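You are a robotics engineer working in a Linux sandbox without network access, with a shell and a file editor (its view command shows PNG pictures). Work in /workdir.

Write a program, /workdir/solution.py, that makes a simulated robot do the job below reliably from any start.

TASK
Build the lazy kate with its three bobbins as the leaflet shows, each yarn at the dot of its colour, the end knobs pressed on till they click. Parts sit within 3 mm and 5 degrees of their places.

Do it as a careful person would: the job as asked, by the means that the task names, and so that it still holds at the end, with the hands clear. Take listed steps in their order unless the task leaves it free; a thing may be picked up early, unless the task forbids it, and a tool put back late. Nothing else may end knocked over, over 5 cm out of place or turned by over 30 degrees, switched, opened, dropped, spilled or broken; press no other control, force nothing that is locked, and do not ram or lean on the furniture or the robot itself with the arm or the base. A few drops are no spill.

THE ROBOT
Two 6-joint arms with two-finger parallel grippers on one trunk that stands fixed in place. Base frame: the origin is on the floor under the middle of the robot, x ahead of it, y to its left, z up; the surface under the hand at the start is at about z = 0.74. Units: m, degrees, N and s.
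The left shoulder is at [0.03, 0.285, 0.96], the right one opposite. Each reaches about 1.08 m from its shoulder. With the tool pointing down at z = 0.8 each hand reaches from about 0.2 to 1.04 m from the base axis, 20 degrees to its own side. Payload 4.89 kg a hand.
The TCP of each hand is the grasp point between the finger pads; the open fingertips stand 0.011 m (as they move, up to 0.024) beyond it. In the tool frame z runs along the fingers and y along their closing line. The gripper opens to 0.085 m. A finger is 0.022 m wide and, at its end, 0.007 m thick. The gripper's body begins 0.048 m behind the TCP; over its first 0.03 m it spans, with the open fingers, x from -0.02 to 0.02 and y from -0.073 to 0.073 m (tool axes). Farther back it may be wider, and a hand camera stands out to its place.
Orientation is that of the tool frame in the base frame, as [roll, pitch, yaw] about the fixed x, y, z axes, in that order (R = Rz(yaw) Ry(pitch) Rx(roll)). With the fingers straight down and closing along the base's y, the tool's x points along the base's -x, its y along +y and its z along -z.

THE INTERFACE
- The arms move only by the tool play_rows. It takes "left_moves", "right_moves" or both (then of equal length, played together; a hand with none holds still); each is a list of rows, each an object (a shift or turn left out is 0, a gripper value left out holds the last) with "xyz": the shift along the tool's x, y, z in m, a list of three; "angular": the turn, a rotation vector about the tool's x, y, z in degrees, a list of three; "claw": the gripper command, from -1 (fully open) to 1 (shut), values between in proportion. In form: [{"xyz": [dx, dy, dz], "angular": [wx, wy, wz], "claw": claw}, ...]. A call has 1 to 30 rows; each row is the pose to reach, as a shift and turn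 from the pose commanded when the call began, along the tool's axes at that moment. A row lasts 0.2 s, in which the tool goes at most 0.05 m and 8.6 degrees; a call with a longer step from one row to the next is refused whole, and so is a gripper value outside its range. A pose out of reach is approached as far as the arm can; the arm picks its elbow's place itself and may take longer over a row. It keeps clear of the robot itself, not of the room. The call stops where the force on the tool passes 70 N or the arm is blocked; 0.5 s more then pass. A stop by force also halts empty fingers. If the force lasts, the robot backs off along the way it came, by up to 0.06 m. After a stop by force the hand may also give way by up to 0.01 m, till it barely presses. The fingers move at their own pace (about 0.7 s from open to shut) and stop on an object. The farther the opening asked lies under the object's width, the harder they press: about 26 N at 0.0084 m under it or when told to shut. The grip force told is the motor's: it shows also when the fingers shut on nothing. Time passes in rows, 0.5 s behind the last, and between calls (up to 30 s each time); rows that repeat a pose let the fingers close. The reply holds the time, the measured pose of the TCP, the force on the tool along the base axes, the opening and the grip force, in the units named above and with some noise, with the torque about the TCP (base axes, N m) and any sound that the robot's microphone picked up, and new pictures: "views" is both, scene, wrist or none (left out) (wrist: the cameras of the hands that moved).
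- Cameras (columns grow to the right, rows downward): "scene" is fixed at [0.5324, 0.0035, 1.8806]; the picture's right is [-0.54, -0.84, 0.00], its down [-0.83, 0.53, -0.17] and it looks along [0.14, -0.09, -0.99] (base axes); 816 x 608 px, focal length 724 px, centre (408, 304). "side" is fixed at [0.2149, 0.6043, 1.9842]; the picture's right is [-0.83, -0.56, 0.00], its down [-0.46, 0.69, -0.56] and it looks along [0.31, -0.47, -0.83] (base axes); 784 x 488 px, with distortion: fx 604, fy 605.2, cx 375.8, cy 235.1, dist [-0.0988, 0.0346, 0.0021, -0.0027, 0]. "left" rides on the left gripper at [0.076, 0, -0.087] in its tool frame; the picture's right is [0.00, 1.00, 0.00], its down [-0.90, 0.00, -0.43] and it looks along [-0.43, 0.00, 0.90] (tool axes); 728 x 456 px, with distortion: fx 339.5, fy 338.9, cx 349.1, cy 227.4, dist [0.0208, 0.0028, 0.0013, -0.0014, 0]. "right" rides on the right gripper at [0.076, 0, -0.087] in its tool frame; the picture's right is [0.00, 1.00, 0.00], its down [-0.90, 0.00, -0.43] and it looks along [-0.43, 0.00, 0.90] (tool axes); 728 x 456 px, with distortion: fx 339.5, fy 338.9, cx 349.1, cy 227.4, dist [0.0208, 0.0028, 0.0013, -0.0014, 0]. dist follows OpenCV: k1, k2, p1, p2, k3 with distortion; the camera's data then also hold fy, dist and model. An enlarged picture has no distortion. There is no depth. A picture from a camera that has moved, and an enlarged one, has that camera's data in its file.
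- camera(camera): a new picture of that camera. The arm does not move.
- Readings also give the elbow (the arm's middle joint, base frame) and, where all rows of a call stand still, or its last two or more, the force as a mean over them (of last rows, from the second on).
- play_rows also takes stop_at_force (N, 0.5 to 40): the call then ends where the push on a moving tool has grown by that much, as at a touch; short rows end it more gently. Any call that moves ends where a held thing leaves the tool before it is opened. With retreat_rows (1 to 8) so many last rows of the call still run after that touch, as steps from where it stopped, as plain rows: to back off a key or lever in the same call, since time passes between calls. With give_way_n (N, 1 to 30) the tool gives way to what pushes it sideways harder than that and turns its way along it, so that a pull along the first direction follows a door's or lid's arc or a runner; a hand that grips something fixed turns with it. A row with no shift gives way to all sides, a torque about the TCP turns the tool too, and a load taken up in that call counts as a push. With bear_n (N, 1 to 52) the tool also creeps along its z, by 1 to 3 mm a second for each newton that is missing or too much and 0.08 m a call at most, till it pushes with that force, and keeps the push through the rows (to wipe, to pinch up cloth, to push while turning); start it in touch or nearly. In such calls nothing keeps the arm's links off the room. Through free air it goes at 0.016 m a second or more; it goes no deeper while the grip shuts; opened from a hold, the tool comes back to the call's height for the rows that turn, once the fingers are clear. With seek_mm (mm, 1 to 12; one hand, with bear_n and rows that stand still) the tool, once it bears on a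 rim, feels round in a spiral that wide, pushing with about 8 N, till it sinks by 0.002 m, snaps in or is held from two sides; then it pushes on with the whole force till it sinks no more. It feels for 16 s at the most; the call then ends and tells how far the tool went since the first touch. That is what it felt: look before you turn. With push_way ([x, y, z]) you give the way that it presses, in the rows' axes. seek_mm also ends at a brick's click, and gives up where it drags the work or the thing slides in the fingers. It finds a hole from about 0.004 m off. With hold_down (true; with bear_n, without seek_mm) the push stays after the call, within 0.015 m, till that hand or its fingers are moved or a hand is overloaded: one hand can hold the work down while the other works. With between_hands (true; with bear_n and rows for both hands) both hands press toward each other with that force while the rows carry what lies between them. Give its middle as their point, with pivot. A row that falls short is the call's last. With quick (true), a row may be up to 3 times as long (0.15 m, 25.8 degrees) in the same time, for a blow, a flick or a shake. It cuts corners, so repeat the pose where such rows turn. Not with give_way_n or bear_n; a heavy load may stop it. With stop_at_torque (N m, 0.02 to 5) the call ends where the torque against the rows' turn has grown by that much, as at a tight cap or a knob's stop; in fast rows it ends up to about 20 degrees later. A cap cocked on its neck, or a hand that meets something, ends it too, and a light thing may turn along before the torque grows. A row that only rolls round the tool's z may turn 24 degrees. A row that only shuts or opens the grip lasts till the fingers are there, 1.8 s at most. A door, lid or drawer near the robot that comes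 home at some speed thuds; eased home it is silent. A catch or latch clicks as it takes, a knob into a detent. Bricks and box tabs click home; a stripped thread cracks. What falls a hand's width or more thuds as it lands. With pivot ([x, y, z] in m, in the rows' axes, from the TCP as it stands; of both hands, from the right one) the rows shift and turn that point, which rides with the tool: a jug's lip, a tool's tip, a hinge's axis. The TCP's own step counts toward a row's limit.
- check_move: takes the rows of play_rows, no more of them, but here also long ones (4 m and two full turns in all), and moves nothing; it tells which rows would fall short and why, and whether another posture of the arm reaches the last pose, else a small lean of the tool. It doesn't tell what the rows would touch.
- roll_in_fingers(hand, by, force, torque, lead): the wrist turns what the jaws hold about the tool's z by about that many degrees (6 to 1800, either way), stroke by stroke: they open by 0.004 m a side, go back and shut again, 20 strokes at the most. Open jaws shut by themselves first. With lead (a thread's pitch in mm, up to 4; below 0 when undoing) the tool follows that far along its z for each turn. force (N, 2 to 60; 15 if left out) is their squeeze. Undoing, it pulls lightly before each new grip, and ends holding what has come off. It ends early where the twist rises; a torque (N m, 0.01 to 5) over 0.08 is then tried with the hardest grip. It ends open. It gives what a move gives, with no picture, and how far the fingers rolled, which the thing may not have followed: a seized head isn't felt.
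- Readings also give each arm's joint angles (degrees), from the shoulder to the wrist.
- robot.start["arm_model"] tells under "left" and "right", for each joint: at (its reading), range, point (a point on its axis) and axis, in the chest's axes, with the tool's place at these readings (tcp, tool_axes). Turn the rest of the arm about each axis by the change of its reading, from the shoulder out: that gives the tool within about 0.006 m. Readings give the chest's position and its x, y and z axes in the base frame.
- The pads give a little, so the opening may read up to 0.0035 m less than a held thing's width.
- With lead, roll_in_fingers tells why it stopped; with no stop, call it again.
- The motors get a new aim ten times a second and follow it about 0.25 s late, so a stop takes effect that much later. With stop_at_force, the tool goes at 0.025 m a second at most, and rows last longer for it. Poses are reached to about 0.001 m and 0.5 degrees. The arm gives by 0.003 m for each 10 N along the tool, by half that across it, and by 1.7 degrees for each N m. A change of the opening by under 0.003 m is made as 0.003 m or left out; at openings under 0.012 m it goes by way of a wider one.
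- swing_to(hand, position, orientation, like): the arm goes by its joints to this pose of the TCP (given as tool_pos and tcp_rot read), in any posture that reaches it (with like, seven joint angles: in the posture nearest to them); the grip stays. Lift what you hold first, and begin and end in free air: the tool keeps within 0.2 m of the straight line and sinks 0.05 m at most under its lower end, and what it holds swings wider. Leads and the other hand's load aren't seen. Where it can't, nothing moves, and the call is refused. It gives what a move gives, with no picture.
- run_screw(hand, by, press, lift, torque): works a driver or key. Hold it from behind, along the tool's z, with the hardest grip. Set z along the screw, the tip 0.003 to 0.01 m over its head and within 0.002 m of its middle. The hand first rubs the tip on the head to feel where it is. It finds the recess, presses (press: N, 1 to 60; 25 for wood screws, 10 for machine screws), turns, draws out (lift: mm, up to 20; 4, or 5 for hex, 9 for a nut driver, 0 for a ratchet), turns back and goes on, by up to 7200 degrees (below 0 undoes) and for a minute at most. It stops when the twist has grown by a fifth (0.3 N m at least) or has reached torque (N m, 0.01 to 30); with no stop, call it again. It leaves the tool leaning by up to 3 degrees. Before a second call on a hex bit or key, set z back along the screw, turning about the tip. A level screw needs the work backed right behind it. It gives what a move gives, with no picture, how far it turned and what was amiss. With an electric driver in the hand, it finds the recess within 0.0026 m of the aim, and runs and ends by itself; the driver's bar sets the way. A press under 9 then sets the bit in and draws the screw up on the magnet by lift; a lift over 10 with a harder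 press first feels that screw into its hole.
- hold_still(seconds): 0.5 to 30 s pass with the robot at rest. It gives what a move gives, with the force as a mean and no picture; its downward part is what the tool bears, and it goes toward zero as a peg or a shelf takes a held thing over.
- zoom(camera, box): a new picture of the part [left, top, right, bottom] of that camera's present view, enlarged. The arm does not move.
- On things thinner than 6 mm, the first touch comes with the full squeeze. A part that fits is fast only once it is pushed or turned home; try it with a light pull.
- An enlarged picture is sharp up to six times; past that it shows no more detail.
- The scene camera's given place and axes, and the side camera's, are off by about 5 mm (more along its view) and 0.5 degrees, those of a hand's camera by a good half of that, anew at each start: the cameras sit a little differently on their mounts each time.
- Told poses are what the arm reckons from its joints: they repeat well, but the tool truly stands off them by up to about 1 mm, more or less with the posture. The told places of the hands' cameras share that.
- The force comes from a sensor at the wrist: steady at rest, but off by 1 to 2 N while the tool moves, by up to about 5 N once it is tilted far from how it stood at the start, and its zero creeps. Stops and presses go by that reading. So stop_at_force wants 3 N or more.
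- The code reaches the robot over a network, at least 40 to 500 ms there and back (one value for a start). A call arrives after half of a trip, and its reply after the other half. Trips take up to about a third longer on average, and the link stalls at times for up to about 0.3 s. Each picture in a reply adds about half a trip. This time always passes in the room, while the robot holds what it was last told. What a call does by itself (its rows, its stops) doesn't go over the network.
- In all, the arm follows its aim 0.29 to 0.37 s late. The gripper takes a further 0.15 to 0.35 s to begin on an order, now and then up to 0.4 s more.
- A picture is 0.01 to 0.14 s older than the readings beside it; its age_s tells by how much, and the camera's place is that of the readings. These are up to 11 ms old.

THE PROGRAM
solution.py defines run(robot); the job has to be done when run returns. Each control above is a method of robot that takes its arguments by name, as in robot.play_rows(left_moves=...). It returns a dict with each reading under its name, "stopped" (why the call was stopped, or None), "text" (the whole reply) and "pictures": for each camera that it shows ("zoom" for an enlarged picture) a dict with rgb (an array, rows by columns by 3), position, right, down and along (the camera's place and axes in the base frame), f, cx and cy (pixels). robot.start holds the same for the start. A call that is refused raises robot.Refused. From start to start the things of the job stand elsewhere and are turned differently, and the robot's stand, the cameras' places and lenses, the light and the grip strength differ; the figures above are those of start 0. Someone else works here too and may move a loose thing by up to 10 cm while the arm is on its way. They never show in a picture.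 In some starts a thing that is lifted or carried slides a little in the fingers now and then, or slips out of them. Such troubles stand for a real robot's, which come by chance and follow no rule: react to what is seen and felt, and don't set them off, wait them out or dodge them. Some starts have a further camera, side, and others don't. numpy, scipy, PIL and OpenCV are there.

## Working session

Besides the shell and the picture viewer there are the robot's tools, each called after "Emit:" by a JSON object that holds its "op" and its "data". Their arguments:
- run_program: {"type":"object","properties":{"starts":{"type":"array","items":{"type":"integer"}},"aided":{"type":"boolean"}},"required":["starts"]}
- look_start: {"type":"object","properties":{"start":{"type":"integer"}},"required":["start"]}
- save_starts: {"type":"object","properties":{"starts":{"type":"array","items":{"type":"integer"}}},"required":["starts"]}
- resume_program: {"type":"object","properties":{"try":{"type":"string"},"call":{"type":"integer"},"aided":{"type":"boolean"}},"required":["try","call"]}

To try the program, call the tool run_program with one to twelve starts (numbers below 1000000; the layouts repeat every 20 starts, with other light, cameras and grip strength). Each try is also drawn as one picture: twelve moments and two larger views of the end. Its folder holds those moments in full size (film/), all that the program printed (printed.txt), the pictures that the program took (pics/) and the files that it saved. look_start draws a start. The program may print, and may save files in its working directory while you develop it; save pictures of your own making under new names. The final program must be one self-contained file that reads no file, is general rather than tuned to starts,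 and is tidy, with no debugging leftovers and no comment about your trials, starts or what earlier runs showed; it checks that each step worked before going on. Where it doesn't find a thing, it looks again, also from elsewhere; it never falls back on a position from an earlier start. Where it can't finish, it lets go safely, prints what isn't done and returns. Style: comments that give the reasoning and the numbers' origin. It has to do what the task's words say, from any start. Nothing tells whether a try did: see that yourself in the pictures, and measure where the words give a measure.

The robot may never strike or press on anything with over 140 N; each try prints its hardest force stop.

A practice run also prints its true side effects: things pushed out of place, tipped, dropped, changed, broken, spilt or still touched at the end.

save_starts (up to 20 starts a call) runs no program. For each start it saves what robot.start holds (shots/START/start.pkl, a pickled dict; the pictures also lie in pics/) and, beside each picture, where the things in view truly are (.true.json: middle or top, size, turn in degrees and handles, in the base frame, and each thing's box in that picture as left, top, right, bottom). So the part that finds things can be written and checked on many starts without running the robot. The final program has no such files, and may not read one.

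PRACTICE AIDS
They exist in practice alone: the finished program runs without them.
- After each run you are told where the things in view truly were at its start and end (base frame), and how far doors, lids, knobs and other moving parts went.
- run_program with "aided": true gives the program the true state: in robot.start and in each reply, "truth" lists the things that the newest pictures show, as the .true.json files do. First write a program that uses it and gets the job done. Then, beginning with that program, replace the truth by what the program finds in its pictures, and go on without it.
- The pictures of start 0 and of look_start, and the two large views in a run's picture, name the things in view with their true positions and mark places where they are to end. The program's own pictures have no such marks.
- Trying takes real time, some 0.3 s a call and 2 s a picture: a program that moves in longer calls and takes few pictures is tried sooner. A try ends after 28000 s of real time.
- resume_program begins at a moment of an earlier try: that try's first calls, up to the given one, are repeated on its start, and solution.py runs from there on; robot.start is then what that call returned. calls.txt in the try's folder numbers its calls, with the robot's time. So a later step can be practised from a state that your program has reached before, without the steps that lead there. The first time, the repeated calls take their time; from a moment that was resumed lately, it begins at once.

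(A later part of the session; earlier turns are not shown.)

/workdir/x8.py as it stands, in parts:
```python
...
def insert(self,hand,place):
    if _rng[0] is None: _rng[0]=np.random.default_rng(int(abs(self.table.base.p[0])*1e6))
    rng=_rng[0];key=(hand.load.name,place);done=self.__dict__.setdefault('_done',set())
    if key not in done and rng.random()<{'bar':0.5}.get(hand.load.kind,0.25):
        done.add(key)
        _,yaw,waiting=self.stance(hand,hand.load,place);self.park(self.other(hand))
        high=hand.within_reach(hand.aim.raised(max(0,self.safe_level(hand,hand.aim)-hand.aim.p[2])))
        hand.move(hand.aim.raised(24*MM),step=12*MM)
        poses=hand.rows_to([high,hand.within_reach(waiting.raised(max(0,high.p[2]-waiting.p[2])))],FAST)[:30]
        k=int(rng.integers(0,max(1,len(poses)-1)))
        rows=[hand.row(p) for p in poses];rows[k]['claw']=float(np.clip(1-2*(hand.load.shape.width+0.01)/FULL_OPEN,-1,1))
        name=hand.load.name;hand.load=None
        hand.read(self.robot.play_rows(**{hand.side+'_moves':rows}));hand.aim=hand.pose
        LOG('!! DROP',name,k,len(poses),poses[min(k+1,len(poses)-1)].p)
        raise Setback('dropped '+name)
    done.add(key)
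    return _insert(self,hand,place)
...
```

View /workdir/runs/032_start237/film.png

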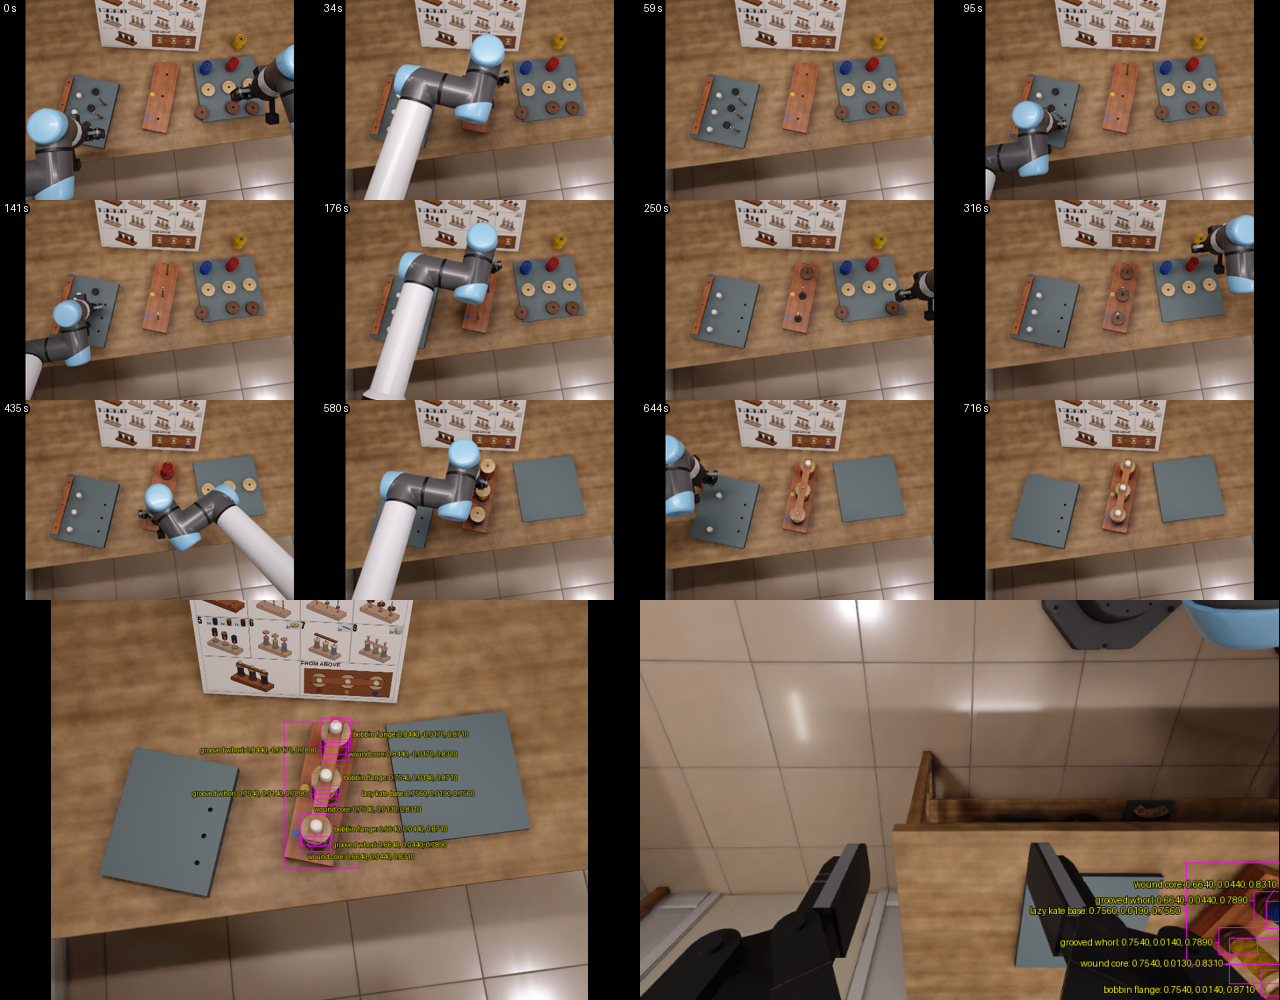

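View /workdir/m1.png

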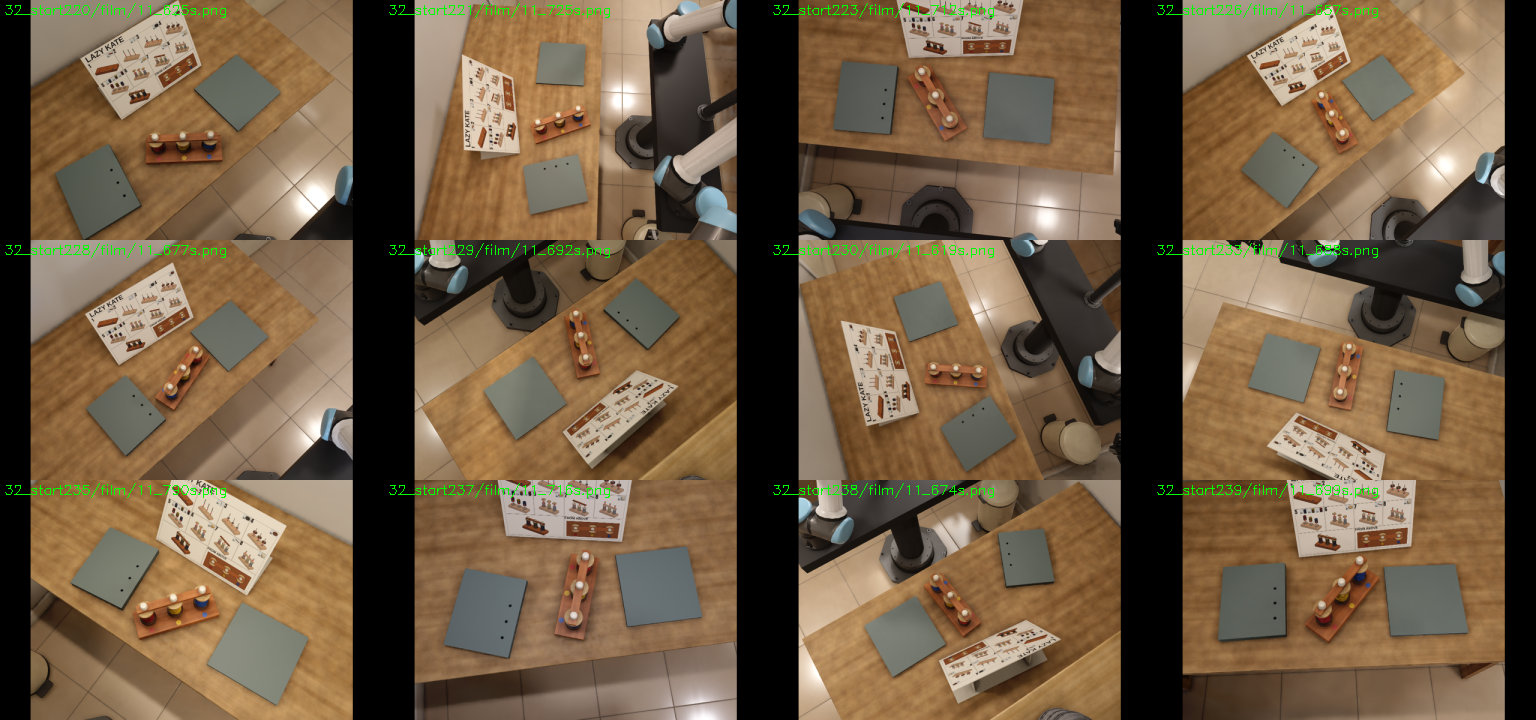

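```bash
cd /workdir; for s in 228 229 233 235 239; do echo "#### $s"; grep -B9 -m1 '!! add' runs/032_start$s/log.txt | grep "locate [a-z ]* \[" | cut -c1-100; n=$(grep -m1 '!! add' runs/032_start$s/log.txt | sed 's/!! add the //; s/ is not.*//'); grep -m1 look_round runs/032_start$s/log.txt | tr '|' '\n' | grep "$n" | tr '\n' ';'; echo; done; grep "lower depth" runs/032_start229/log.txt | tail -7; grep -n "gauge \[\|lower depth\|sight_tip 0\|burden\|heard" runs/032_start229/log.txt | sed -n '/burden/,$p' | head -24 | cut -c1-140
```

```text
#### 228
    locate red core [ 0.8464 -0.3642  0.7865] axis [-0. -0.  1.]
 red core [ 0.853 -0.427  0.787] 0.59 ;
#### 229
    locate washer [0.6574 0.2489 0.7725] axis [ 0. -0.  1.]
 washer [ 0.757 -0.076  0.777] 1.00 ; washer [0.729 0.259 0.773] 0.57 ; washer [0.622 0.2   0.773] 0.54 ;
#### 233
    locate whorl [ 0.5721 -0.366   0.758 ] axis [-0. -0.  1.]
 whorl [ 0.719 -0.087  0.788] 1.00 ; whorl [ 0.586 -0.323  0.759] 0.42 ; whorl [ 0.58  -0.254  0.759] 0.37 ;
#### 235
    locate washer [0.7562 0.2075 0.7706] axis [ 0. -0.  1.]
 washer [ 0.642 -0.     0.776] 1.00 ; washer [0.662 0.195 0.772] 0.58 ; washer [0.825 0.216 0.772] 0.56 ;
#### 239
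    locate washer [0.7534 0.205  0.7725] axis [ 0. -0.  1.]
 washer [0.684 0.202 0.774] 0.58 ; washer [0.615 0.199 0.774] 0.56 ; washer [0.683 0.145 0.774] 0.55 ;
    lower depth 37.0 of 39.0 off [-0.2 -0.2]
    lower depth 4.1 of 4.5 off [-0.5 -0.5]
    lower depth 4.4 of 4.5 off [-0.1  0.3]
    lower depth 25.5 of 29.0 off [-0.2  0.5]
    lower depth 12.0 of 14.0 off [-0.4 -0.1]
    lower depth 12.6 of 14.0 off [-0.8 -0.2]
    lower depth 12.5 of 14.0 off [-0.5  0. ]
560:    burden [-0.2     0.0555]
562:    lower depth 4.1 of 4.5 off [-0.5 -0.5]
563:    burden [ 2.1   -0.168]
567:    fit sight_tip 0.38 [ 0.7563 -0.0753  0.9036] d [-1.   0.1  0. ] lean [ 0.1 -0.1] n1 0.1s
569:    fit sight_tip 0.44 [ 0.6704 -0.0346  0.9036] d [0.4 1.1 0. ] lean [ 0.3 -0.1] n1 0.1s
571:    fit sight_tip 0.46 [0.5841 0.0037 0.9036] d [-0.  -1.3  0. ] lean [-0.2 -0.1] n1 0.1s
576:    gauge [-18.   -0.6  13.3] [ 0.4 -0.1] yaw 179.9
578:    fit sight_tip 0.48 [0.5846 0.0039 0.9036] d [ 0.5  0.2 -0. ] lean [-0.   0.2] n1 0.1s
580:    burden [-0.4     0.0181]
582:    lower depth 4.4 of 4.5 off [-0.1  0.3]
583:    burden [-0.2     0.0297]
585:    lower depth 25.5 of 29.0 off [-0.2  0.5]
613:    gauge [-0.2  0.2  5.3] [-0.2 -0. ] yaw -180.0
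615:    fit sight_tip 0.38 [ 0.7573 -0.0754  0.9036] d [ 0.  -0.1  0. ] lean [-0.   0.1] n1 0.1s
622:    lower depth 12.0 of 14.0 off [-0.4 -0.1]
628:   l 619.7 press [ 0.7573 -0.0754  0.9023] e [ 1.1 -0.  34. ] [-0.1 -0.5 -0. ] F [0.0, 0.3, 2.5] w 0.0 {'stop_at_force': 34} ['heard: sn
653:    gauge [-0.8 -0.1  6.7] [-0.1  0.2] yaw -180.0
655:    fit sight_tip 0.52 [ 0.6712 -0.0357  0.9036] d [0.2 0.  0. ] lean [0.  0.1] n1 0.0s
658:    lower depth 12.6 of 14.0 off [-0.8 -0.2]
664:   l 652.5 press [ 0.6712 -0.0357  0.9023] e [ 1.3 -0.3 34. ] [ 0.1 -0.3  0.2] F [0.0, 0.0, 2.2] w 0.0 {'stop_at_force': 34} ['heard: sn
689:    gauge [-0.7  0.   5.9] [-0.   0.3] yaw -180.0
691:    fit sight_tip 0.54 [0.5842 0.0033 0.9036] d [-0.7 -0.6  0. ] lean [0.  0.1] n1 0.1s
695:    lower depth 12.5 of 14.0 off [-0.5  0. ]
701:   l 686.5 press [0.5842 0.0033 0.9023] e [ 1.2 -0.9 34.2] [-0.  -0.5  0.2] F [-0.1, 0.1, 2.4] w 0.0 {'stop_at_force': 34} ['heard: snap
```

```bash
cd /workdir; cp solution.py sol_032_dev.py; python build.py final; cp solution.py sol_032_final.py; grep -h "held thing left" runs/0[013]*_start*/log.txt | cut -c1-170; sed -i "s/rng.random()<{'bar':0.5}.get(hand.load.kind,0.25)/rng.random()<{'bar':0,'knob':0.1,'rod':0.05,'core':0.45}.get(hand.load.kind,0.3)/" x8.py; python build.py src/z_log.py x8.py
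```

```text
   r 348.4 fly [ 0.756  -0.0052  0.9999] e [-11.5 -92.5  -1.1] [-0.3  0.2 -0.2] F [0.5, -0.4, 0.8] w 0.0 {'opening': None} ['heard: thud', 'stopped in row 11 (right hand)
   r 447.3 fly [0.7153 0.0999 0.9534] e [  -3.  -230.9   10.5] [-0.1  0.2  0.1] F [0.3, -0.5, 0.6] w 0.0016 {'opening': None} ['heard: thud', 'stopped in row 11 (right ha
   r 299.9 fly [0.6545 0.1347 0.9548] e [ -57.3 -490.3  -96. ] [ 0.2 -0.1 -0.1] F [0.1, 0.1, 0.0] w 0.0 {'opening': None} ['stopped in row 5 (right hand): the held thing 
   r 333.4 fly [0.6539 0.1347 0.9546] e [ -41.1 -343.1    6.8] [-0.   0.  -0.1] F [-0.2, 0.2, 0.2] w 0.0 {'opening': None} ['heard: thud', 'stopped in row 11 (right hand)
   r 562.7 fly [0.6535 0.1341 0.955 ] e [  20.2 -194.5    7. ] [-0.   0.2  0.3] F [0.3, 0.5, 0.2] w 0.0 {'opening': None} ['heard: thud', 'stopped in row 15 (right hand):
   r 302.2 fly [ 0.5953 -0.0827  0.9997] e [ 82.3 -77.3   5.9] [-0.3 -0.3 -0.2] F [0.3, -0.1, -0.6] w 0.0007 {'opening': None} ['heard: thud', 'stopped in row 10 (right h
   r 373.1 fly [ 0.7402 -0.3003  0.7966] e [  0.1   0.2 138.7] [-0.1 -0.1  0. ] F [0.0, -0.3, 0.0] w 0.0 {'opening': None} ['heard: thud', 'stopped in row 15 (right hand)
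   r 371.4 fly [ 0.5676 -0.0215  0.9994] e [ 167.5 -273.6    6.8] [-0.3  0.3 -0.1] F [0.2, 0.2, 1.2] w 0.0 {'opening': None} ['stopped in row 8 (right hand): the held thi
   r 545.3 fly [ 0.6629 -0.0135  0.9531] e [   8.8 -312.1    3.9] [ 0.2 -0.3  0. ] F [0.7, -0.1, 0.3] w 0.0243 {'opening': None} ['stopped in row 8 (right hand): the held
   r 326.2 fly [ 0.8722 -0.0186  0.9985] e [ -31.9 -270.7  -64.8] [-0.1  0.  -0. ] F [-0.3, -0.3, -0.9] w 0.0 {'opening': None} ['stopped in row 6 (right hand): the held 
   r 514.3 fly [0.6981 0.0432 0.9542] e [  31.9 -207.     6.4] [-0.1 -0.   0.1] F [-0.3, -0.1, -0.6] w 0.0137 {'opening': None} ['heard: thud', 'stopped in row 12 (right 
```

Emit:
{"op": "run_program", "data": {"starts": [240,241,242,243,244,245,247,249,251,252,254,256]}}

```text
start 240: the program ran to its end; ended at 823 s after 428 calls; force stops 0; side effects: none; picture: runs/033_start240/film.png
truly, at the start (base frame, m): lazy kate base middle [0.648, -0.033, 0.756], turned -127.0 degrees; steel rod middle [0.648, 0.243, 0.822], turned -98.0 degrees; brake washer middle [0.67, 0.291, 0.772], turned -98.0 degrees; grooved whorl middle [0.618, -0.289, 0.759], turned -87.0 degrees; wound core middle [0.796, -0.367, 0.787], turned -87.0 degrees; bobbin flange middle [0.693, -0.262, 0.757], turned -12.0 degrees; steel rod middle [0.703, 0.235, 0.822], turned -98.0 degrees; brake washer middle [0.739, 0.282, 0.772], turned -98.0 degrees; grooved whorl middle [0.622, -0.376, 0.759], turned -87.0 degrees; wound core middle [0.864, -0.439, 0.775], turned 108.0 degrees; bobbin flange middle [0.712, -0.358, 0.757], turned 138.0 degrees; steel rod middle [0.757, 0.228, 0.822], turned -98.0 degrees; brake washer middle [0.809, 0.272, 0.772], turned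 -98.0 degrees; grooved whorl middle [0.627, -0.463, 0.759], turned -87.0 degrees; wound core middle [0.769, -0.256, 0.787], turned -138.0 degrees; bobbin flange middle [0.702, -0.474, 0.757], turned -77.0 degrees
truly, at the end (base frame, m): lazy kate base middle [0.648, -0.033, 0.756], turned -127.0 degrees; steel rod middle [0.596, -0.112, 0.827], turned -98.0 degrees; brake washer middle [0.653, -0.037, 0.777], turned -113.0 degrees; grooved whorl middle [0.596, -0.112, 0.789], turned -86.0 degrees; wound core middle [0.711, 0.04, 0.831], turned -87.0 degrees; bobbin flange middle [0.711, 0.04, 0.871], turned -12.0 degrees; steel rod middle [0.71, 0.04, 0.827], turned -97.0 degrees; brake washer middle [0.596, -0.112, 0.777], turned -103.0 degrees; grooved whorl middle [0.653, -0.037, 0.789], turned -85.0 degrees; wound core middle [0.653, -0.036, 0.831], turned 108.0 degrees; bobbin flange middle [0.596, -0.112, 0.871], turned 121.0 degrees; steel rod middle [0.653, -0.036, 0.827], turned -98.0 degrees; brake washer middle [0.711, 0.04, 0.777], turned -102.0 degrees; grooved whorl middle [0.711, 0.04, 0.789], turned -84.0 degrees; wound core middle [0.596, -0.112, 0.831], turned -135.0 degrees; bobbin flange middle [0.653, -0.037, 0.871], turned -66.0 degrees
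Setback: dropped washer
Setback: dropped blue core
Setback: dropped flange
Setback: dropped flange
The lazy kate is built.

start 241: the program ran to its end; ended at 417 s after 193 calls; force stops 0; side effects: none; picture: runs/033_start241/film.png
truly, at the start (base frame, m): lazy kate base middle [0.636, 0.096, 0.756], turned -157.0 degrees; steel rod middle [0.588, 0.288, 0.822], turned -74.0 degrees; brake washer middle [0.589, 0.341, 0.772], turned -74.0 degrees; grooved whorl middle [0.573, -0.178, 0.759], turned -90.0 degrees; wound core middle [0.742, -0.245, 0.787], turned 14.0 degrees; bobbin flange middle [0.656, -0.148, 0.757], turned -81.0 degrees; steel rod middle [0.641, 0.302, 0.822], turned -74.0 degrees; brake washer middle [0.656, 0.36, 0.772], turned -74.0 degrees; grooved whorl middle [0.573, -0.265, 0.759], turned -90.0 degrees; wound core middle [0.847, -0.326, 0.761], turned 94.0 degrees; bobbin flange middle [0.66, -0.265, 0.757], turned -90.0 degrees; steel rod middle [0.694, 0.317, 0.822], turned -74.0 degrees; brake washer middle [0.724, 0.378, 0.772], turned -74.0 degrees; grooved whorl middle [0.551, -0.341, 0.759], turned -19.0 degrees; wound core middle [0.747, -0.178, 0.787], turned -90.0 degrees; bobbin flange middle [0.66, -0.352, 0.757], turned -90.0 degrees
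truly, at the end (base frame, m): lazy kate base middle [0.636, 0.096, 0.756], turned -157.0 degrees; steel rod middle [0.689, 0.022, 0.765], turned -175.0 degrees; brake washer middle [0.589, 0.341, 0.772], turned -74.0 degrees; grooved whorl middle [0.573, -0.178, 0.759], turned -90.0 degrees; wound core middle [0.742, -0.245, 0.787], turned 14.0 degrees; bobbin flange middle [0.656, -0.148, 0.757], turned -81.0 degrees; steel rod middle [0.639, 0.09, 0.827], turned -75.0 degrees; brake washer middle [0.656, 0.36, 0.772], turned -74.0 degrees; grooved whorl middle [0.573, -0.265, 0.759], turned -90.0 degrees; wound core middle [0.847, -0.326, 0.761], turned 94.0 degrees; bobbin flange middle [0.66, -0.265, 0.757], turned -90.0 degrees; steel rod middle [0.726, 0.128, 0.827], turned -74.0 degrees; brake washer middle [0.724, 0.378, 0.772], turned -74.0 degrees; grooved whorl middle [0.551, -0.341, 0.759], turned -19.0 degrees; wound core middle [0.747, -0.178, 0.787], turned -90.0 degrees; bobbin flange middle [0.66, -0.352, 0.757], turned -90.0 degrees
Setback: dropped rod
Setback: the rod is not where it was
Setback: the fingers did not close on the rod
Setback: the fingers did not close on the rod
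Setback: the fingers did not close on the rod
Setback: the rod is not where it was
Setback: the fingers did not close on the rod
Setback: the rod is not where it was
Setback: the rod is not where it was
Giving up: 7 attempts failed
Not done: rod at the blue dot, washer at the red dot, washer at the yellow dot, washer at the blue dot, whorl at the red dot, whorl at the yellow dot, whorl at the blue dot, red core at the red dot, yellow core at the yellow dot, blue core at the blue dot, flange at the red dot, flange at the yellow dot, flange at the blue dot, bar at the yellow dot, knob at the red dot, knob at the yellow dot, knob at the blue dot, click at the red dot, click at the yellow dot, click at the blue dot

start 242: the program ran to its end; ended at 562 s after 288 calls; force stops 0; side effects: none; picture: runs/033_start242/film.png
truly, at the start (base frame, m): lazy kate base middle [0.662, -0.046, 0.756], turned 170.0 degrees; steel rod middle [0.62, 0.207, 0.822], turned -92.0 degrees; brake washer middle [0.636, 0.257, 0.772], turned -92.0 degrees; grooved whorl middle [0.618, -0.282, 0.759], turned -87.0 degrees; wound core middle [0.791, -0.336, 0.787], turned 74.0 degrees; bobbin flange middle [0.723, -0.248, 0.757], turned -75.0 degrees; steel rod middle [0.675, 0.205, 0.822], turned -92.0 degrees; brake washer middle [0.706, 0.255, 0.772], turned -92.0 degrees; grooved whorl middle [0.623, -0.369, 0.759], turned -87.0 degrees; wound core middle [0.827, -0.474, 0.787], turned -133.0 degrees; bobbin flange middle [0.709, -0.365, 0.757], turned -87.0 degrees; steel rod middle [0.73, 0.204, 0.822], turned -92.0 degrees; brake washer middle [0.776, 0.253, 0.772], turned -92.0 degrees; grooved whorl middle [0.594, -0.461, 0.759], turned 125.0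 degrees; wound core middle [0.792, -0.274, 0.787], turned -87.0 degrees; bobbin flange middle [0.719, -0.476, 0.757], turned 153.0 degrees
truly, at the end (base frame, m): lazy kate base middle [0.662, -0.046, 0.756], turned 170.0 degrees; steel rod middle [0.567, -0.036, 0.827], turned -92.0 degrees; brake washer middle [0.661, -0.052, 0.777], turned -93.0 degrees; grooved whorl middle [0.755, -0.069, 0.789], turned -82.0 degrees; wound core middle [0.791, -0.336, 0.787], turned 74.0 degrees; bobbin flange middle [0.723, -0.248, 0.757], turned -75.0 degrees; steel rod middle [0.755, -0.069, 0.827], turned -92.0 degrees; brake washer middle [0.567, -0.035, 0.778], turned -95.0 degrees; grooved whorl middle [0.692, -0.079, 0.784], turned -80.0 degrees; wound core middle [0.827, -0.474, 0.787], turned -133.0 degrees; bobbin flange middle [0.709, -0.365, 0.757], turned -87.0 degrees; steel rod middle [0.66, -0.051, 0.827], turned -91.0 degrees; brake washer middle [0.754, -0.068, 0.777], turned -42.0 degrees; grooved whorl middle [0.66, -0.051, 0.801], turned 131.0 degrees; wound core middle [0.792, -0.274, 0.787], turned -87.0 degrees; bobbin flange middle [0.719, -0.476, 0.757], turned 153.0 degrees
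Setback: dropped washer
Setback: dropped whorl
Setback: the whorl is not where it was
Setback: dropped whorl
Setback: no whorl is to be seen
Setback: no whorl is to be seen
Setback: no whorl is to be seen
Setback: there is no room for the fingers at the whorl
Setback: no whorl is to be seen
Setback: no whorl is to be seen
Setback: there is no room for the fingers at the whorl
Giving up: 7 attempts failed
Not done: whorl at the blue dot, red core at the red dot, yellow core at the yellow dot, blue core at the blue dot, flange at the red dot, flange at the yellow dot, flange at the blue dot, bar at the yellow dot, knob at the red dot, knob at the yellow dot, knob at the blue dot, click at the red dot, click at the yellow dot, click at the blue dot

start 243: the program ran to its end; ended at 775 s after 403 calls; force stops 0; side effects: none; picture: runs/033_start243/film.png
truly, at the start (base frame, m): lazy kate base middle [0.645, 0.006, 0.756], turned -143.0 degrees; steel rod middle [0.563, 0.209, 0.822], turned -89.0 degrees; brake washer middle [0.577, 0.26, 0.772], turned -89.0 degrees; grooved whorl middle [0.577, -0.198, 0.759], turned -138.0 degrees; wound core middle [0.74, -0.302, 0.787], turned -147.0 degrees; bobbin flange middle [0.66, -0.228, 0.757], turned -90.0 degrees; steel rod middle [0.618, 0.21, 0.822], turned -89.0 degrees; brake washer middle [0.647, 0.261, 0.772], turned -89.0 degrees; grooved whorl middle [0.573, -0.315, 0.759], turned -90.0 degrees; wound core middle [0.842, -0.367, 0.775], turned 3.0 degrees; bobbin flange middle [0.66, -0.315, 0.757], turned -90.0 degrees; steel rod middle [0.673, 0.211, 0.822], turned -89.0 degrees; brake washer middle [0.717, 0.262, 0.772], turned -89.0 degrees; grooved whorl middle [0.551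, -0.431, 0.759], turned -33.0 degrees; wound core middle [0.748, -0.198, 0.787], turned 52.0 degrees; bobbin flange middle [0.66, -0.402, 0.757], turned -90.0 degrees
truly, at the end (base frame, m): lazy kate base middle [0.645, 0.006, 0.756], turned -143.0 degrees; steel rod middle [0.725, 0.059, 0.827], turned -88.0 degrees; brake washer middle [0.573, -0.056, 0.777], turned -88.0 degrees; grooved whorl middle [0.649, 0.001, 0.789], turned -42.0 degrees; wound core middle [0.725, 0.059, 0.831], turned -147.0 degrees; bobbin flange middle [0.725, 0.059, 0.871], turned -89.0 degrees; steel rod middle [0.573, -0.056, 0.827], turned -88.0 degrees; brake washer middle [0.649, 0.002, 0.777], turned -130.0 degrees; grooved whorl middle [0.725, 0.059, 0.789], turned -89.0 degrees; wound core middle [0.649, 0.002, 0.831], turned 3.0 degrees; bobbin flange middle [0.649, 0.002, 0.871], turned -89.0 degrees; steel rod middle [0.649, 0.002, 0.827], turned -89.0 degrees; brake washer middle [0.725, 0.059, 0.777], turned -89.0 degrees; grooved whorl middle [0.573, -0.056, 0.789], turned -43.0 degrees; wound core middle [0.573, -0.056, 0.831], turned 53.0 degrees; bobbin flange middle [0.573, -0.056, 0.871], turned -90.0 degrees
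Setback: dropped washer
Setback: the whorl is not where it was
Setback: dropped whorl
The lazy kate is built.

start 244: the program ran to its end; ended at 502 s after 294 calls; force stops 0; side effects: none; picture: runs/033_start244/film.png
truly, at the start (base frame, m): lazy kate base middle [0.645, 0.035, 0.756], turned 25.0 degrees; steel rod middle [0.588, 0.259, 0.822], turned -74.0 degrees; brake washer middle [0.588, 0.312, 0.772], turned -74.0 degrees; grooved whorl middle [0.573, -0.178, 0.759], turned -90.0 degrees; wound core middle [0.747, -0.265, 0.787], turned -90.0 degrees; bobbin flange middle [0.672, -0.164, 0.757], turned 60.0 degrees; steel rod middle [0.64, 0.274, 0.822], turned -74.0 degrees; brake washer middle [0.655, 0.331, 0.772], turned -74.0 degrees; grooved whorl middle [0.573, -0.265, 0.759], turned -90.0 degrees; wound core middle [0.783, -0.389, 0.787], turned 173.0 degrees; bobbin flange middle [0.66, -0.265, 0.757], turned -90.0 degrees; steel rod middle [0.693, 0.289, 0.822], turned -74.0 degrees; brake washer middle [0.723, 0.351, 0.772], turned -74.0 degrees; grooved whorl middle [0.584, -0.361, 0.759], turned 16.0 degrees; wound core middle [0.747, -0.178, 0.787], turned -90.0 degrees; bobbin flange middle [0.673, -0.375, 0.757], turned 12.0 degrees
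truly, at the end (base frame, m): lazy kate base middle [0.645, 0.035, 0.756], turned 25.0 degrees; steel rod middle [0.643, 0.04, 0.827], turned -74.0 degrees; brake washer middle [0.642, 0.041, 0.777], turned -65.0 degrees; grooved whorl middle [0.556, 0.001, 0.789], turned -90.0 degrees; wound core middle [0.71, -0.233, 0.773], turned -151.0 degrees; bobbin flange middle [0.672, -0.164, 0.757], turned 60.0 degrees; steel rod middle [0.556, 0.001, 0.827], turned -74.0 degrees; brake washer middle [0.728, 0.08, 0.777], turned -62.0 degrees; grooved whorl middle [0.643, 0.041, 0.789], turned -90.0 degrees; wound core middle [0.783, -0.389, 0.787], turned 173.0 degrees; bobbin flange middle [0.66, -0.265, 0.757], turned -90.0 degrees; steel rod middle [0.729, 0.08, 0.827], turned -74.0 degrees; brake washer middle [0.556, 0.001, 0.777], turned -70.0 degrees; grooved whorl middle [0.729, 0.08, 0.789], turned 13.0 degrees; wound core middle [0.747, -0.178, 0.787], turned -90.0 degrees; bobbin flange middle [0.673, -0.375, 0.757], turned 12.0 degrees
Setback: dropped washer
Setback: dropped red core
Setback: there is no room for the fingers at the red core
Setback: there is no room for the fingers at the red core
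Setback: there is no room for the fingers at the red core
Setback: there is no room for the fingers at the red core
Setback: there is no room for the fingers at the red core
Setback: there is no room for the fingers at the red core
Giving up: 7 attempts failed
Not done: red core at the red dot, yellow core at the yellow dot, blue core at the blue dot, flange at the red dot, flange at the yellow dot, flange at the blue dot, bar at the yellow dot, knob at the red dot, knob at the yellow dot, knob at the blue dot, click at the red dot, click at the yellow dot, click at the blue dot

start 245: the program ran to its end; ended at 699 s after 395 calls; force stops 0; side effects: none; picture: runs/033_start245/film.png
truly, at the start (base frame, m): lazy kate base middle [0.66, 0.03, 0.756], turned -39.0 degrees; steel rod middle [0.625, 0.254, 0.822], turned -85.0 degrees; brake washer middle [0.635, 0.306, 0.772], turned -85.0 degrees; grooved whorl middle [0.616, -0.19, 0.759], turned -88.0 degrees; wound core middle [0.803, -0.33, 0.787], turned -53.0 degrees; bobbin flange middle [0.72, -0.174, 0.757], turned -3.0 degrees; steel rod middle [0.679, 0.259, 0.822], turned -85.0 degrees; brake washer middle [0.704, 0.313, 0.772], turned -85.0 degrees; grooved whorl middle [0.62, -0.277, 0.759], turned -88.0 degrees; wound core middle [0.891, -0.323, 0.775], turned 74.0 degrees; bobbin flange middle [0.707, -0.25, 0.757], turned -83.0 degrees; steel rod middle [0.734, 0.264, 0.822], turned -85.0 degrees; brake washer middle [0.774, 0.319, 0.772], turned -85.0 degrees; grooved whorl middle [0.624, -0.383, 0.759], turned 121.0 degrees; wound core middle [0.79, -0.183, 0.787], turned -88.0 degrees; bobbin flange middle [0.71, -0.36, 0.757], turned -88.0 degrees
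truly, at the end (base frame, m): lazy kate base middle [0.66, 0.03, 0.756], turned -39.0 degrees; steel rod middle [0.738, -0.025, 0.827], turned -86.0 degrees; brake washer middle [0.738, -0.025, 0.777], turned -78.0 degrees; grooved whorl middle [0.664, 0.035, 0.789], turned -86.0 degrees; wound core middle [0.59, 0.095, 0.831], turned -53.0 degrees; bobbin flange middle [0.59, 0.094, 0.871], turned -23.0 degrees; steel rod middle [0.59, 0.095, 0.827], turned -85.0 degrees; brake washer middle [0.664, 0.035, 0.777], turned -82.0 degrees; grooved whorl middle [0.59, 0.095, 0.789], turned -86.0 degrees; wound core middle [0.664, 0.035, 0.831], turned 75.0 degrees; bobbin flange middle [0.664, 0.035, 0.871], turned -82.0 degrees; steel rod middle [0.664, 0.035, 0.827], turned -85.0 degrees; brake washer middle [0.59, 0.095, 0.777], turned -79.0 degrees; grooved whorl middle [0.738, -0.025, 0.789], turned 123.0 degrees; wound core middle [0.738, -0.025, 0.831], turned -82.0 degrees; bobbin flange middle [0.738, -0.025, 0.871], turned -87.0 degrees
Setback: dropped whorl
Setback: dropped blue core
The lazy kate is built.

start 247: the program ran to its end; ended at 722 s after 406 calls; force stops 0; side effects: none; picture: runs/033_start247/film.png
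truly, at the start (base frame, m): lazy kate base middle [0.628, -0.019, 0.756], turned 5.0 degrees; steel rod middle [0.525, 0.217, 0.822], turned -97.0 degrees; brake washer middle [0.546, 0.266, 0.772], turned -97.0 degrees; grooved whorl middle [0.578, -0.192, 0.759], turned -16.0 degrees; wound core middle [0.747, -0.315, 0.787], turned -90.0 degrees; bobbin flange middle [0.66, -0.228, 0.757], turned -90.0 degrees; steel rod middle [0.579, 0.21, 0.822], turned -97.0 degrees; brake washer middle [0.615, 0.257, 0.772], turned -97.0 degrees; grooved whorl middle [0.57, -0.281, 0.759], turned -27.0 degrees; wound core middle [0.821, -0.399, 0.775], turned 17.0 degrees; bobbin flange middle [0.672, -0.328, 0.757], turned -134.0 degrees; steel rod middle [0.634, 0.203, 0.822], turned -97.0 degrees; brake washer middle [0.685, 0.248, 0.772], turned -97.0 degrees; grooved whorl middle [0.535, -0.396, 0.759], turned -119.0 degrees; wound core middle [0.728, -0.232, 0.787], turned -5.0 degrees; bobbin flange middle [0.664, -0.434, 0.757], turned 47.0 degrees
truly, at the end (base frame, m): lazy kate base middle [0.628, -0.019, 0.756], turned 5.0 degrees; steel rod middle [0.628, -0.013, 0.827], turned -97.0 degrees; brake washer middle [0.628, -0.013, 0.777], turned -110.0 degrees; grooved whorl middle [0.628, -0.013, 0.789], turned 21.0 degrees; wound core middle [0.533, -0.021, 0.831], turned -89.0 degrees; bobbin flange middle [0.628, -0.013, 0.871], turned -89.0 degrees; steel rod middle [0.722, -0.005, 0.827], turned -97.0 degrees; brake washer middle [0.722, -0.005, 0.777], turned -105.0 degrees; grooved whorl middle [0.533, -0.021, 0.789], turned 77.0 degrees; wound core middle [0.628, -0.013, 0.831], turned 17.0 degrees; bobbin flange middle [0.722, -0.005, 0.871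], turned -135.0 degrees; steel rod middle [0.533, -0.021, 0.827], turned -101.0 degrees; brake washer middle [0.533, -0.021, 0.777], turned -89.0 degrees; grooved whorl middle [0.722, -0.005, 0.789], turned -118.0 degrees; wound core middle [0.722, -0.005, 0.831], turned -12.0 degrees; bobbin flange middle [0.533, -0.021, 0.871], turned 45.0 degrees
Setback: dropped whorl
Setback: dropped blue core
Setback: dropped flange
The lazy kate is built.

start 249: the program ran to its end; ended at 374 s after 189 calls; force stops 0; side effects: none; picture: runs/033_start249/film.png
truly, at the start (base frame, m): lazy kate base middle [0.674, -0.031, 0.756], turned 156.0 degrees; steel rod middle [0.651, 0.197, 0.822], turned -81.0 degrees; brake washer middle [0.658, 0.25, 0.772], turned -81.0 degrees; grooved whorl middle [0.628, -0.277, 0.759], turned -91.0 degrees; wound core middle [0.785, -0.351, 0.787], turned 115.0 degrees; bobbin flange middle [0.715, -0.277, 0.757], turned -91.0 degrees; steel rod middle [0.705, 0.205, 0.822], turned -81.0 degrees; brake washer middle [0.727, 0.261, 0.772], turned -81.0 degrees; grooved whorl middle [0.627, -0.364, 0.759], turned -91.0 degrees; wound core middle [0.831, -0.479, 0.787], turned -35.0 degrees; bobbin flange middle [0.714, -0.364, 0.757], turned -91.0 degrees; steel rod middle [0.76, 0.214, 0.822], turned -81.0 degrees; brake washer middle [0.796, 0.271, 0.772], turned -81.0 degrees; grooved whorl middle [0.585, -0.474, 0.759], turned -178.0 degrees; wound core middle [0.765, -0.178, 0.761], turned 3.0 degrees; bobbin flange middle [0.714, -0.451, 0.757], turned -91.0 degrees
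truly, at the end (base frame, m): lazy kate base middle [0.674, -0.031, 0.756], turned 156.0 degrees; steel rod middle [0.758, -0.075, 0.827], turned -81.0 degrees; brake washer middle [0.671, -0.036, 0.777], turned -98.0 degrees; grooved whorl middle [0.628, -0.277, 0.759], turned -91.0 degrees; wound core middle [0.785, -0.351, 0.787], turned 115.0 degrees; bobbin flange middle [0.715, -0.277, 0.757], turned -91.0 degrees; steel rod middle [0.585, 0.003, 0.827], turned -81.0 degrees; brake washer middle [0.758, -0.076, 0.778], turned -17.0 degrees; grooved whorl middle [0.627, -0.364, 0.759], turned -91.0 degrees; wound core middle [0.831, -0.479, 0.787], turned -35.0 degrees; bobbin flange middle [0.714, -0.364, 0.757], turned -91.0 degrees; steel rod middle [0.671, -0.036, 0.827], turned -81.0 degrees; brake washer middle [1.007, 0.199, 0.754], turned 14.0 degrees; grooved whorl middle [0.585, -0.474, 0.759], turned -178.0 degrees; wound core middle [0.765, -0.178, 0.761], turned 3.0 degrees; bobbin flange middle [0.714, -0.451, 0.757], turned -91.0 degrees
Setback: dropped washer
Setback: dropped washer
Setback: no washer is to be seen
Setback: no washer is to be seen
Setback: no washer is to be seen
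Setback: no washer is to be seen
Setback: no washer is to be seen
Setback: no washer is to be seen
Setback: no washer is to be seen
Giving up: 7 attempts failed
Not done: washer at the blue dot, whorl at the red dot, whorl at the yellow dot, whorl at the blue dot, red core at the red dot, yellow core at the yellow dot, blue core at the blue dot, flange at the red dot, flange at the yellow dot, flange at the blue dot, bar at the yellow dot, knob at the red dot, knob at the yellow dot, knob at the blue dot, click at the red dot, click at the yellow dot, click at the blue dot

start 251: the program ran to its end; ended at 773 s after 434 calls; force stops 0; side effects: none; picture: runs/033_start251/film.png
truly, at the start (base frame, m): lazy kate base middle [0.706, -0.095, 0.756], turned -85.0 degrees; steel rod middle [0.647, 0.152, 0.822], turned -93.0 degrees; brake washer middle [0.665, 0.202, 0.772], turned -93.0 degrees; grooved whorl middle [0.623, -0.328, 0.759], turned -90.0 degrees; wound core middle [0.797, -0.415, 0.787], turned -90.0 degrees; bobbin flange middle [0.71, -0.328, 0.757], turned -90.0 degrees; steel rod middle [0.702, 0.149, 0.822], turned -93.0 degrees; brake washer middle [0.735, 0.198, 0.772], turned -93.0 degrees; grooved whorl middle [0.623, -0.415, 0.759], turned -90.0 degrees; wound core middle [0.887, -0.478, 0.775], turned 32.0 degrees; bobbin flange middle [0.71, -0.415, 0.757], turned -90.0 degrees; steel rod middle [0.757, 0.145, 0.822], turned -93.0 degrees; brake washer middle [0.805, 0.193, 0.772], turned -93.0 degrees; grooved whorl middle [0.623, -0.502, 0.759], turned -90.0 degrees; wound core middle [0.785, -0.355, 0.787], turned 79.0 degrees; bobbin flange middle [0.71, -0.502, 0.757], turned -90.0 degrees
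truly, at the end (base frame, m): lazy kate base middle [0.706, -0.095, 0.756], turned -85.0 degrees; steel rod middle [0.721, -0.189, 0.827], turned -95.0 degrees; brake washer middle [0.712, -0.094, 0.777], turned -96.0 degrees; grooved whorl middle [0.712, -0.094, 0.789], turned -157.0 degrees; wound core middle [0.703, 0.0, 0.831], turned -42.0 degrees; bobbin flange middle [0.703, 0.0, 0.871], turned -90.0 degrees; steel rod middle [0.703, 0.0, 0.827], turned -94.0 degrees; brake washer middle [0.703, 0.0, 0.777], turned -117.0 degrees; grooved whorl middle [0.721, -0.189, 0.789], turned -105.0 degrees; wound core middle [0.712, -0.094, 0.831], turned 32.0 degrees; bobbin flange middle [0.712, -0.094, 0.871], turned -90.0 degrees; steel rod middle [0.712, -0.094, 0.827], turned -100.0 degrees; brake washer middle [0.721, -0.189, 0.777], turned -130.0 degrees; grooved whorl middle [0.703, 0.0, 0.789], turned -91.0 degrees; wound core middle [0.721, -0.189, 0.831], turned 165.0 degrees; bobbin flange middle [0.721, -0.189, 0.871], turned -90.0 degrees
Setback: the whorl is not where it was
Setback: dropped whorl
Setback: dropped red core
Setback: dropped blue core
The lazy kate is built.

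start 252: the program ran to its end; ended at 665 s after 353 calls; force stops 0; side effects: none; picture: runs/033_start252/film.png
truly, at the start (base frame, m): lazy kate base middle [0.608, -0.049, 0.756], turned -24.0 degrees; steel rod middle [0.558, 0.189, 0.822], turned -94.0 degrees; brake washer middle [0.577, 0.239, 0.772], turned -94.0 degrees; grooved whorl middle [0.571, -0.268, 0.759], turned -89.0 degrees; wound core middle [0.732, -0.32, 0.787], turned -155.0 degrees; bobbin flange middle [0.658, -0.266, 0.757], turned -89.0 degrees; steel rod middle [0.613, 0.185, 0.822], turned -94.0 degrees; brake washer middle [0.647, 0.234, 0.772], turned -94.0 degrees; grooved whorl middle [0.573, -0.355, 0.759], turned -89.0 degrees; wound core middle [0.843, -0.415, 0.775], turned -85.0 degrees; bobbin flange middle [0.66, -0.353, 0.757], turned -89.0 degrees; steel rod middle [0.668, 0.181, 0.822], turned -94.0 degrees; brake washer middle [0.717, 0.229, 0.772], turned -94.0 degrees; grooved whorl middle [0.575, -0.442, 0.759], turned -89.0 degrees; wound core middle [0.748, -0.244, 0.787], turned -72.0 degrees; bobbin flange middle [0.662, -0.44, 0.757], turned -89.0 degrees
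truly, at the end (base frame, m): lazy kate base middle [0.608, -0.049, 0.756], turned -24.0 degrees; steel rod middle [0.524, -0.005, 0.827], turned -95.0 degrees; brake washer middle [0.698, -0.083, 0.777], turned -93.0 degrees; grooved whorl middle [0.611, -0.044, 0.789], turned -89.0 degrees; wound core middle [0.524, -0.005, 0.831], turned -155.0 degrees; bobbin flange middle [0.554, -0.056, 0.778], turned -59.0 degrees; steel rod middle [0.698, -0.082, 0.827], turned -94.0 degrees; brake washer middle [0.611, -0.044, 0.777], turned -99.0 degrees; grooved whorl middle [0.524, -0.005, 0.789], turned -87.0 degrees; wound core middle [0.611, -0.043, 0.831], turned -85.0 degrees; bobbin flange middle [0.525, -0.004, 0.871], turned -89.0 degrees; steel rod middle [0.611, -0.044, 0.827], turned -95.0 degrees; brake washer middle [0.524, -0.005, 0.777], turned -95.0 degrees; grooved whorl middle [0.698, -0.082, 0.789], turned -88.0 degrees; wound core middle [0.698, -0.082, 0.831], turned -72.0 degrees; bobbin flange middle [0.611, -0.043, 0.871], turned -87.0 degrees
Setback: dropped flange
Setback: dropped flange
Setback: there is no room for the hand over the flange
Setback: the flange is not where it was
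Setback: the flange is not where it was
Setback: the flange is out of reach
Setback: there is no room for the hand over the flange
Setback: the flange is out of reach
Setback: there is no room for the hand over the flange
Giving up: 7 attempts failed
Not done: flange at the blue dot, bar at the yellow dot, knob at the red dot, knob at the yellow dot, knob at the blue dot, click at the red dot, click at the yellow dot, click at the blue dot

start 254: the program ran to its end; ended at 682 s after 396 calls; force stops 0; side effects: none; picture: runs/033_start254/film.png
truly, at the start (base frame, m): lazy kate base middle [0.714, 0.121, 0.756], turned 169.0 degrees; steel rod middle [0.608, 0.334, 0.822], turned -105.0 degrees; brake washer middle [0.636, 0.379, 0.772], turned -105.0 degrees; grooved whorl middle [0.619, -0.188, 0.759], turned -90.0 degrees; wound core middle [0.792, -0.276, 0.787], turned -90.0 degrees; bobbin flange middle [0.706, -0.189, 0.757], turned -90.0 degrees; steel rod middle [0.661, 0.319, 0.822], turned -105.0 degrees; brake washer middle [0.703, 0.361, 0.772], turned -105.0 degrees; grooved whorl middle [0.618, -0.275, 0.759], turned -90.0 degrees; wound core middle [0.886, -0.391, 0.775], turned 61.0 degrees; bobbin flange middle [0.705, -0.276, 0.757], turned -90.0 degrees; steel rod middle [0.714, 0.305, 0.822], turned -105.0 degrees; brake washer middle [0.771, 0.342, 0.772], turned -105.0 degrees; grooved whorl middle [0.598, -0.356, 0.759], turned 41.0 degrees; wound core middle [0.793, -0.189, 0.787], turned -90.0 degrees; bobbin flange middle [0.705, -0.363, 0.757], turned -90.0 degrees
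truly, at the end (base frame, m): lazy kate base middle [0.714, 0.122, 0.756], turned 169.0 degrees; steel rod middle [0.806, 0.097, 0.827], turned -106.0 degrees; brake washer middle [0.62, 0.134, 0.777], turned -124.0 degrees; grooved whorl middle [0.807, 0.097, 0.789], turned -89.0 degrees; wound core middle [0.806, 0.097, 0.831], turned -91.0 degrees; bobbin flange middle [0.807, 0.097, 0.871], turned -91.0 degrees; steel rod middle [0.62, 0.135, 0.827], turned -106.0 degrees; brake washer middle [0.713, 0.116, 0.777], turned -123.0 degrees; grooved whorl middle [0.713, 0.116, 0.789], turned -138.0 degrees; wound core middle [0.714, 0.116, 0.831], turned 1.0 degrees; bobbin flange middle [0.714, 0.116, 0.871], turned -120.0 degrees; steel rod middle [0.713, 0.116, 0.827], turned -106.0 degrees; brake washer middle [0.807, 0.097, 0.777], turned -115.0 degrees; grooved whorl middle [0.62, 0.134, 0.789], turned 140.0 degrees; wound core middle [0.62, 0.135, 0.831], turned -91.0 degrees; bobbin flange middle [0.62, 0.135, 0.871], turned -91.0 degrees
Setback: dropped whorl
Setback: the knob has left the fingers
The lazy kate is built.

start 256: the program ran to its end; ended at 806 s after 438 calls; force stops 0; side effects: none; picture: runs/033_start256/film.png
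truly, at the start (base frame, m): lazy kate base middle [0.719, -0.014, 0.756], turned -55.0 degrees; steel rod middle [0.627, 0.232, 0.822], turned -100.0 degrees; brake washer middle [0.651, 0.28, 0.772], turned -100.0 degrees; grooved whorl middle [0.62, -0.268, 0.759], turned -91.0 degrees; wound core middle [0.792, -0.359, 0.787], turned -91.0 degrees; bobbin flange middle [0.707, -0.27, 0.757], turned -91.0 degrees; steel rod middle [0.682, 0.223, 0.822], turned -100.0 degrees; brake washer middle [0.72, 0.268, 0.772], turned -100.0 degrees; grooved whorl middle [0.618, -0.355, 0.759], turned -91.0 degrees; wound core middle [0.879, -0.394, 0.775], turned -19.0 degrees; bobbin flange middle [0.697, -0.362, 0.757], turned 157.0 degrees; steel rod middle [0.736, 0.213, 0.822], turned -100.0 degrees; brake washer middle [0.789, 0.255, 0.772], turned -100.0 degrees; grooved whorl middle [0.587, -0.46, 0.759], turned 125.0 degrees; wound core middle [0.794, -0.272, 0.787], turned -91.0 degrees; bobbin flange middle [0.753, -0.46, 0.757], turned 19.0 degrees
truly, at the end (base frame, m): lazy kate base middle [0.719, -0.014, 0.756], turned -55.0 degrees; steel rod middle [0.779, -0.089, 0.827], turned -102.0 degrees; brake washer middle [0.779, -0.088, 0.777], turned -112.0 degrees; grooved whorl middle [0.779, -0.088, 0.789], turned -94.0 degrees; wound core middle [0.669, 0.067, 0.831], turned -91.0 degrees; bobbin flange middle [0.865, 0.03, 0.766], turned -42.0 degrees; steel rod middle [0.668, 0.067, 0.827], turned -100.0 degrees; brake washer middle [0.723, -0.01, 0.777], turned -121.0 degrees; grooved whorl middle [0.725, -0.025, 0.79], turned -78.0 degrees; wound core middle [0.773, -0.036, 0.8], turned 159.0 degrees; bobbin flange middle [0.668, 0.067, 0.871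], turned 157.0 degrees; steel rod middle [0.826, 0.002, 0.781], turned -48.0 degrees; brake washer middle [0.668, 0.067, 0.777], turned -106.0 degrees; grooved whorl middle [0.669, 0.067, 0.789], turned 135.0 degrees; wound core middle [0.779, -0.089, 0.831], turned -95.0 degrees; bobbin flange middle [0.78, -0.089, 0.871], turned -6.0 degrees
Setback: dropped washer
Setback: dropped whorl
Setback: dropped flange
Setback: dropped flange
Setback: the flange is not where it was
Setback: the flange is not where it was
Setback: a rod's tip is not where it should be
Setback: a rod's tip is not where it should be
Setback: a rod's tip is not where it should be
Setback: a rod's tip is not where it should be
Setback: a rod's tip is not where it should be
Setback: a rod's tip is not where it should be
Setback: a rod's tip is not where it should be
Giving up: 7 attempts failed
Not done: bar at the yellow dot, knob at the red dot, knob at the yellow dot, knob at the blue dot, click at the red dot, click at the yellow dot, click at the blue dot
```

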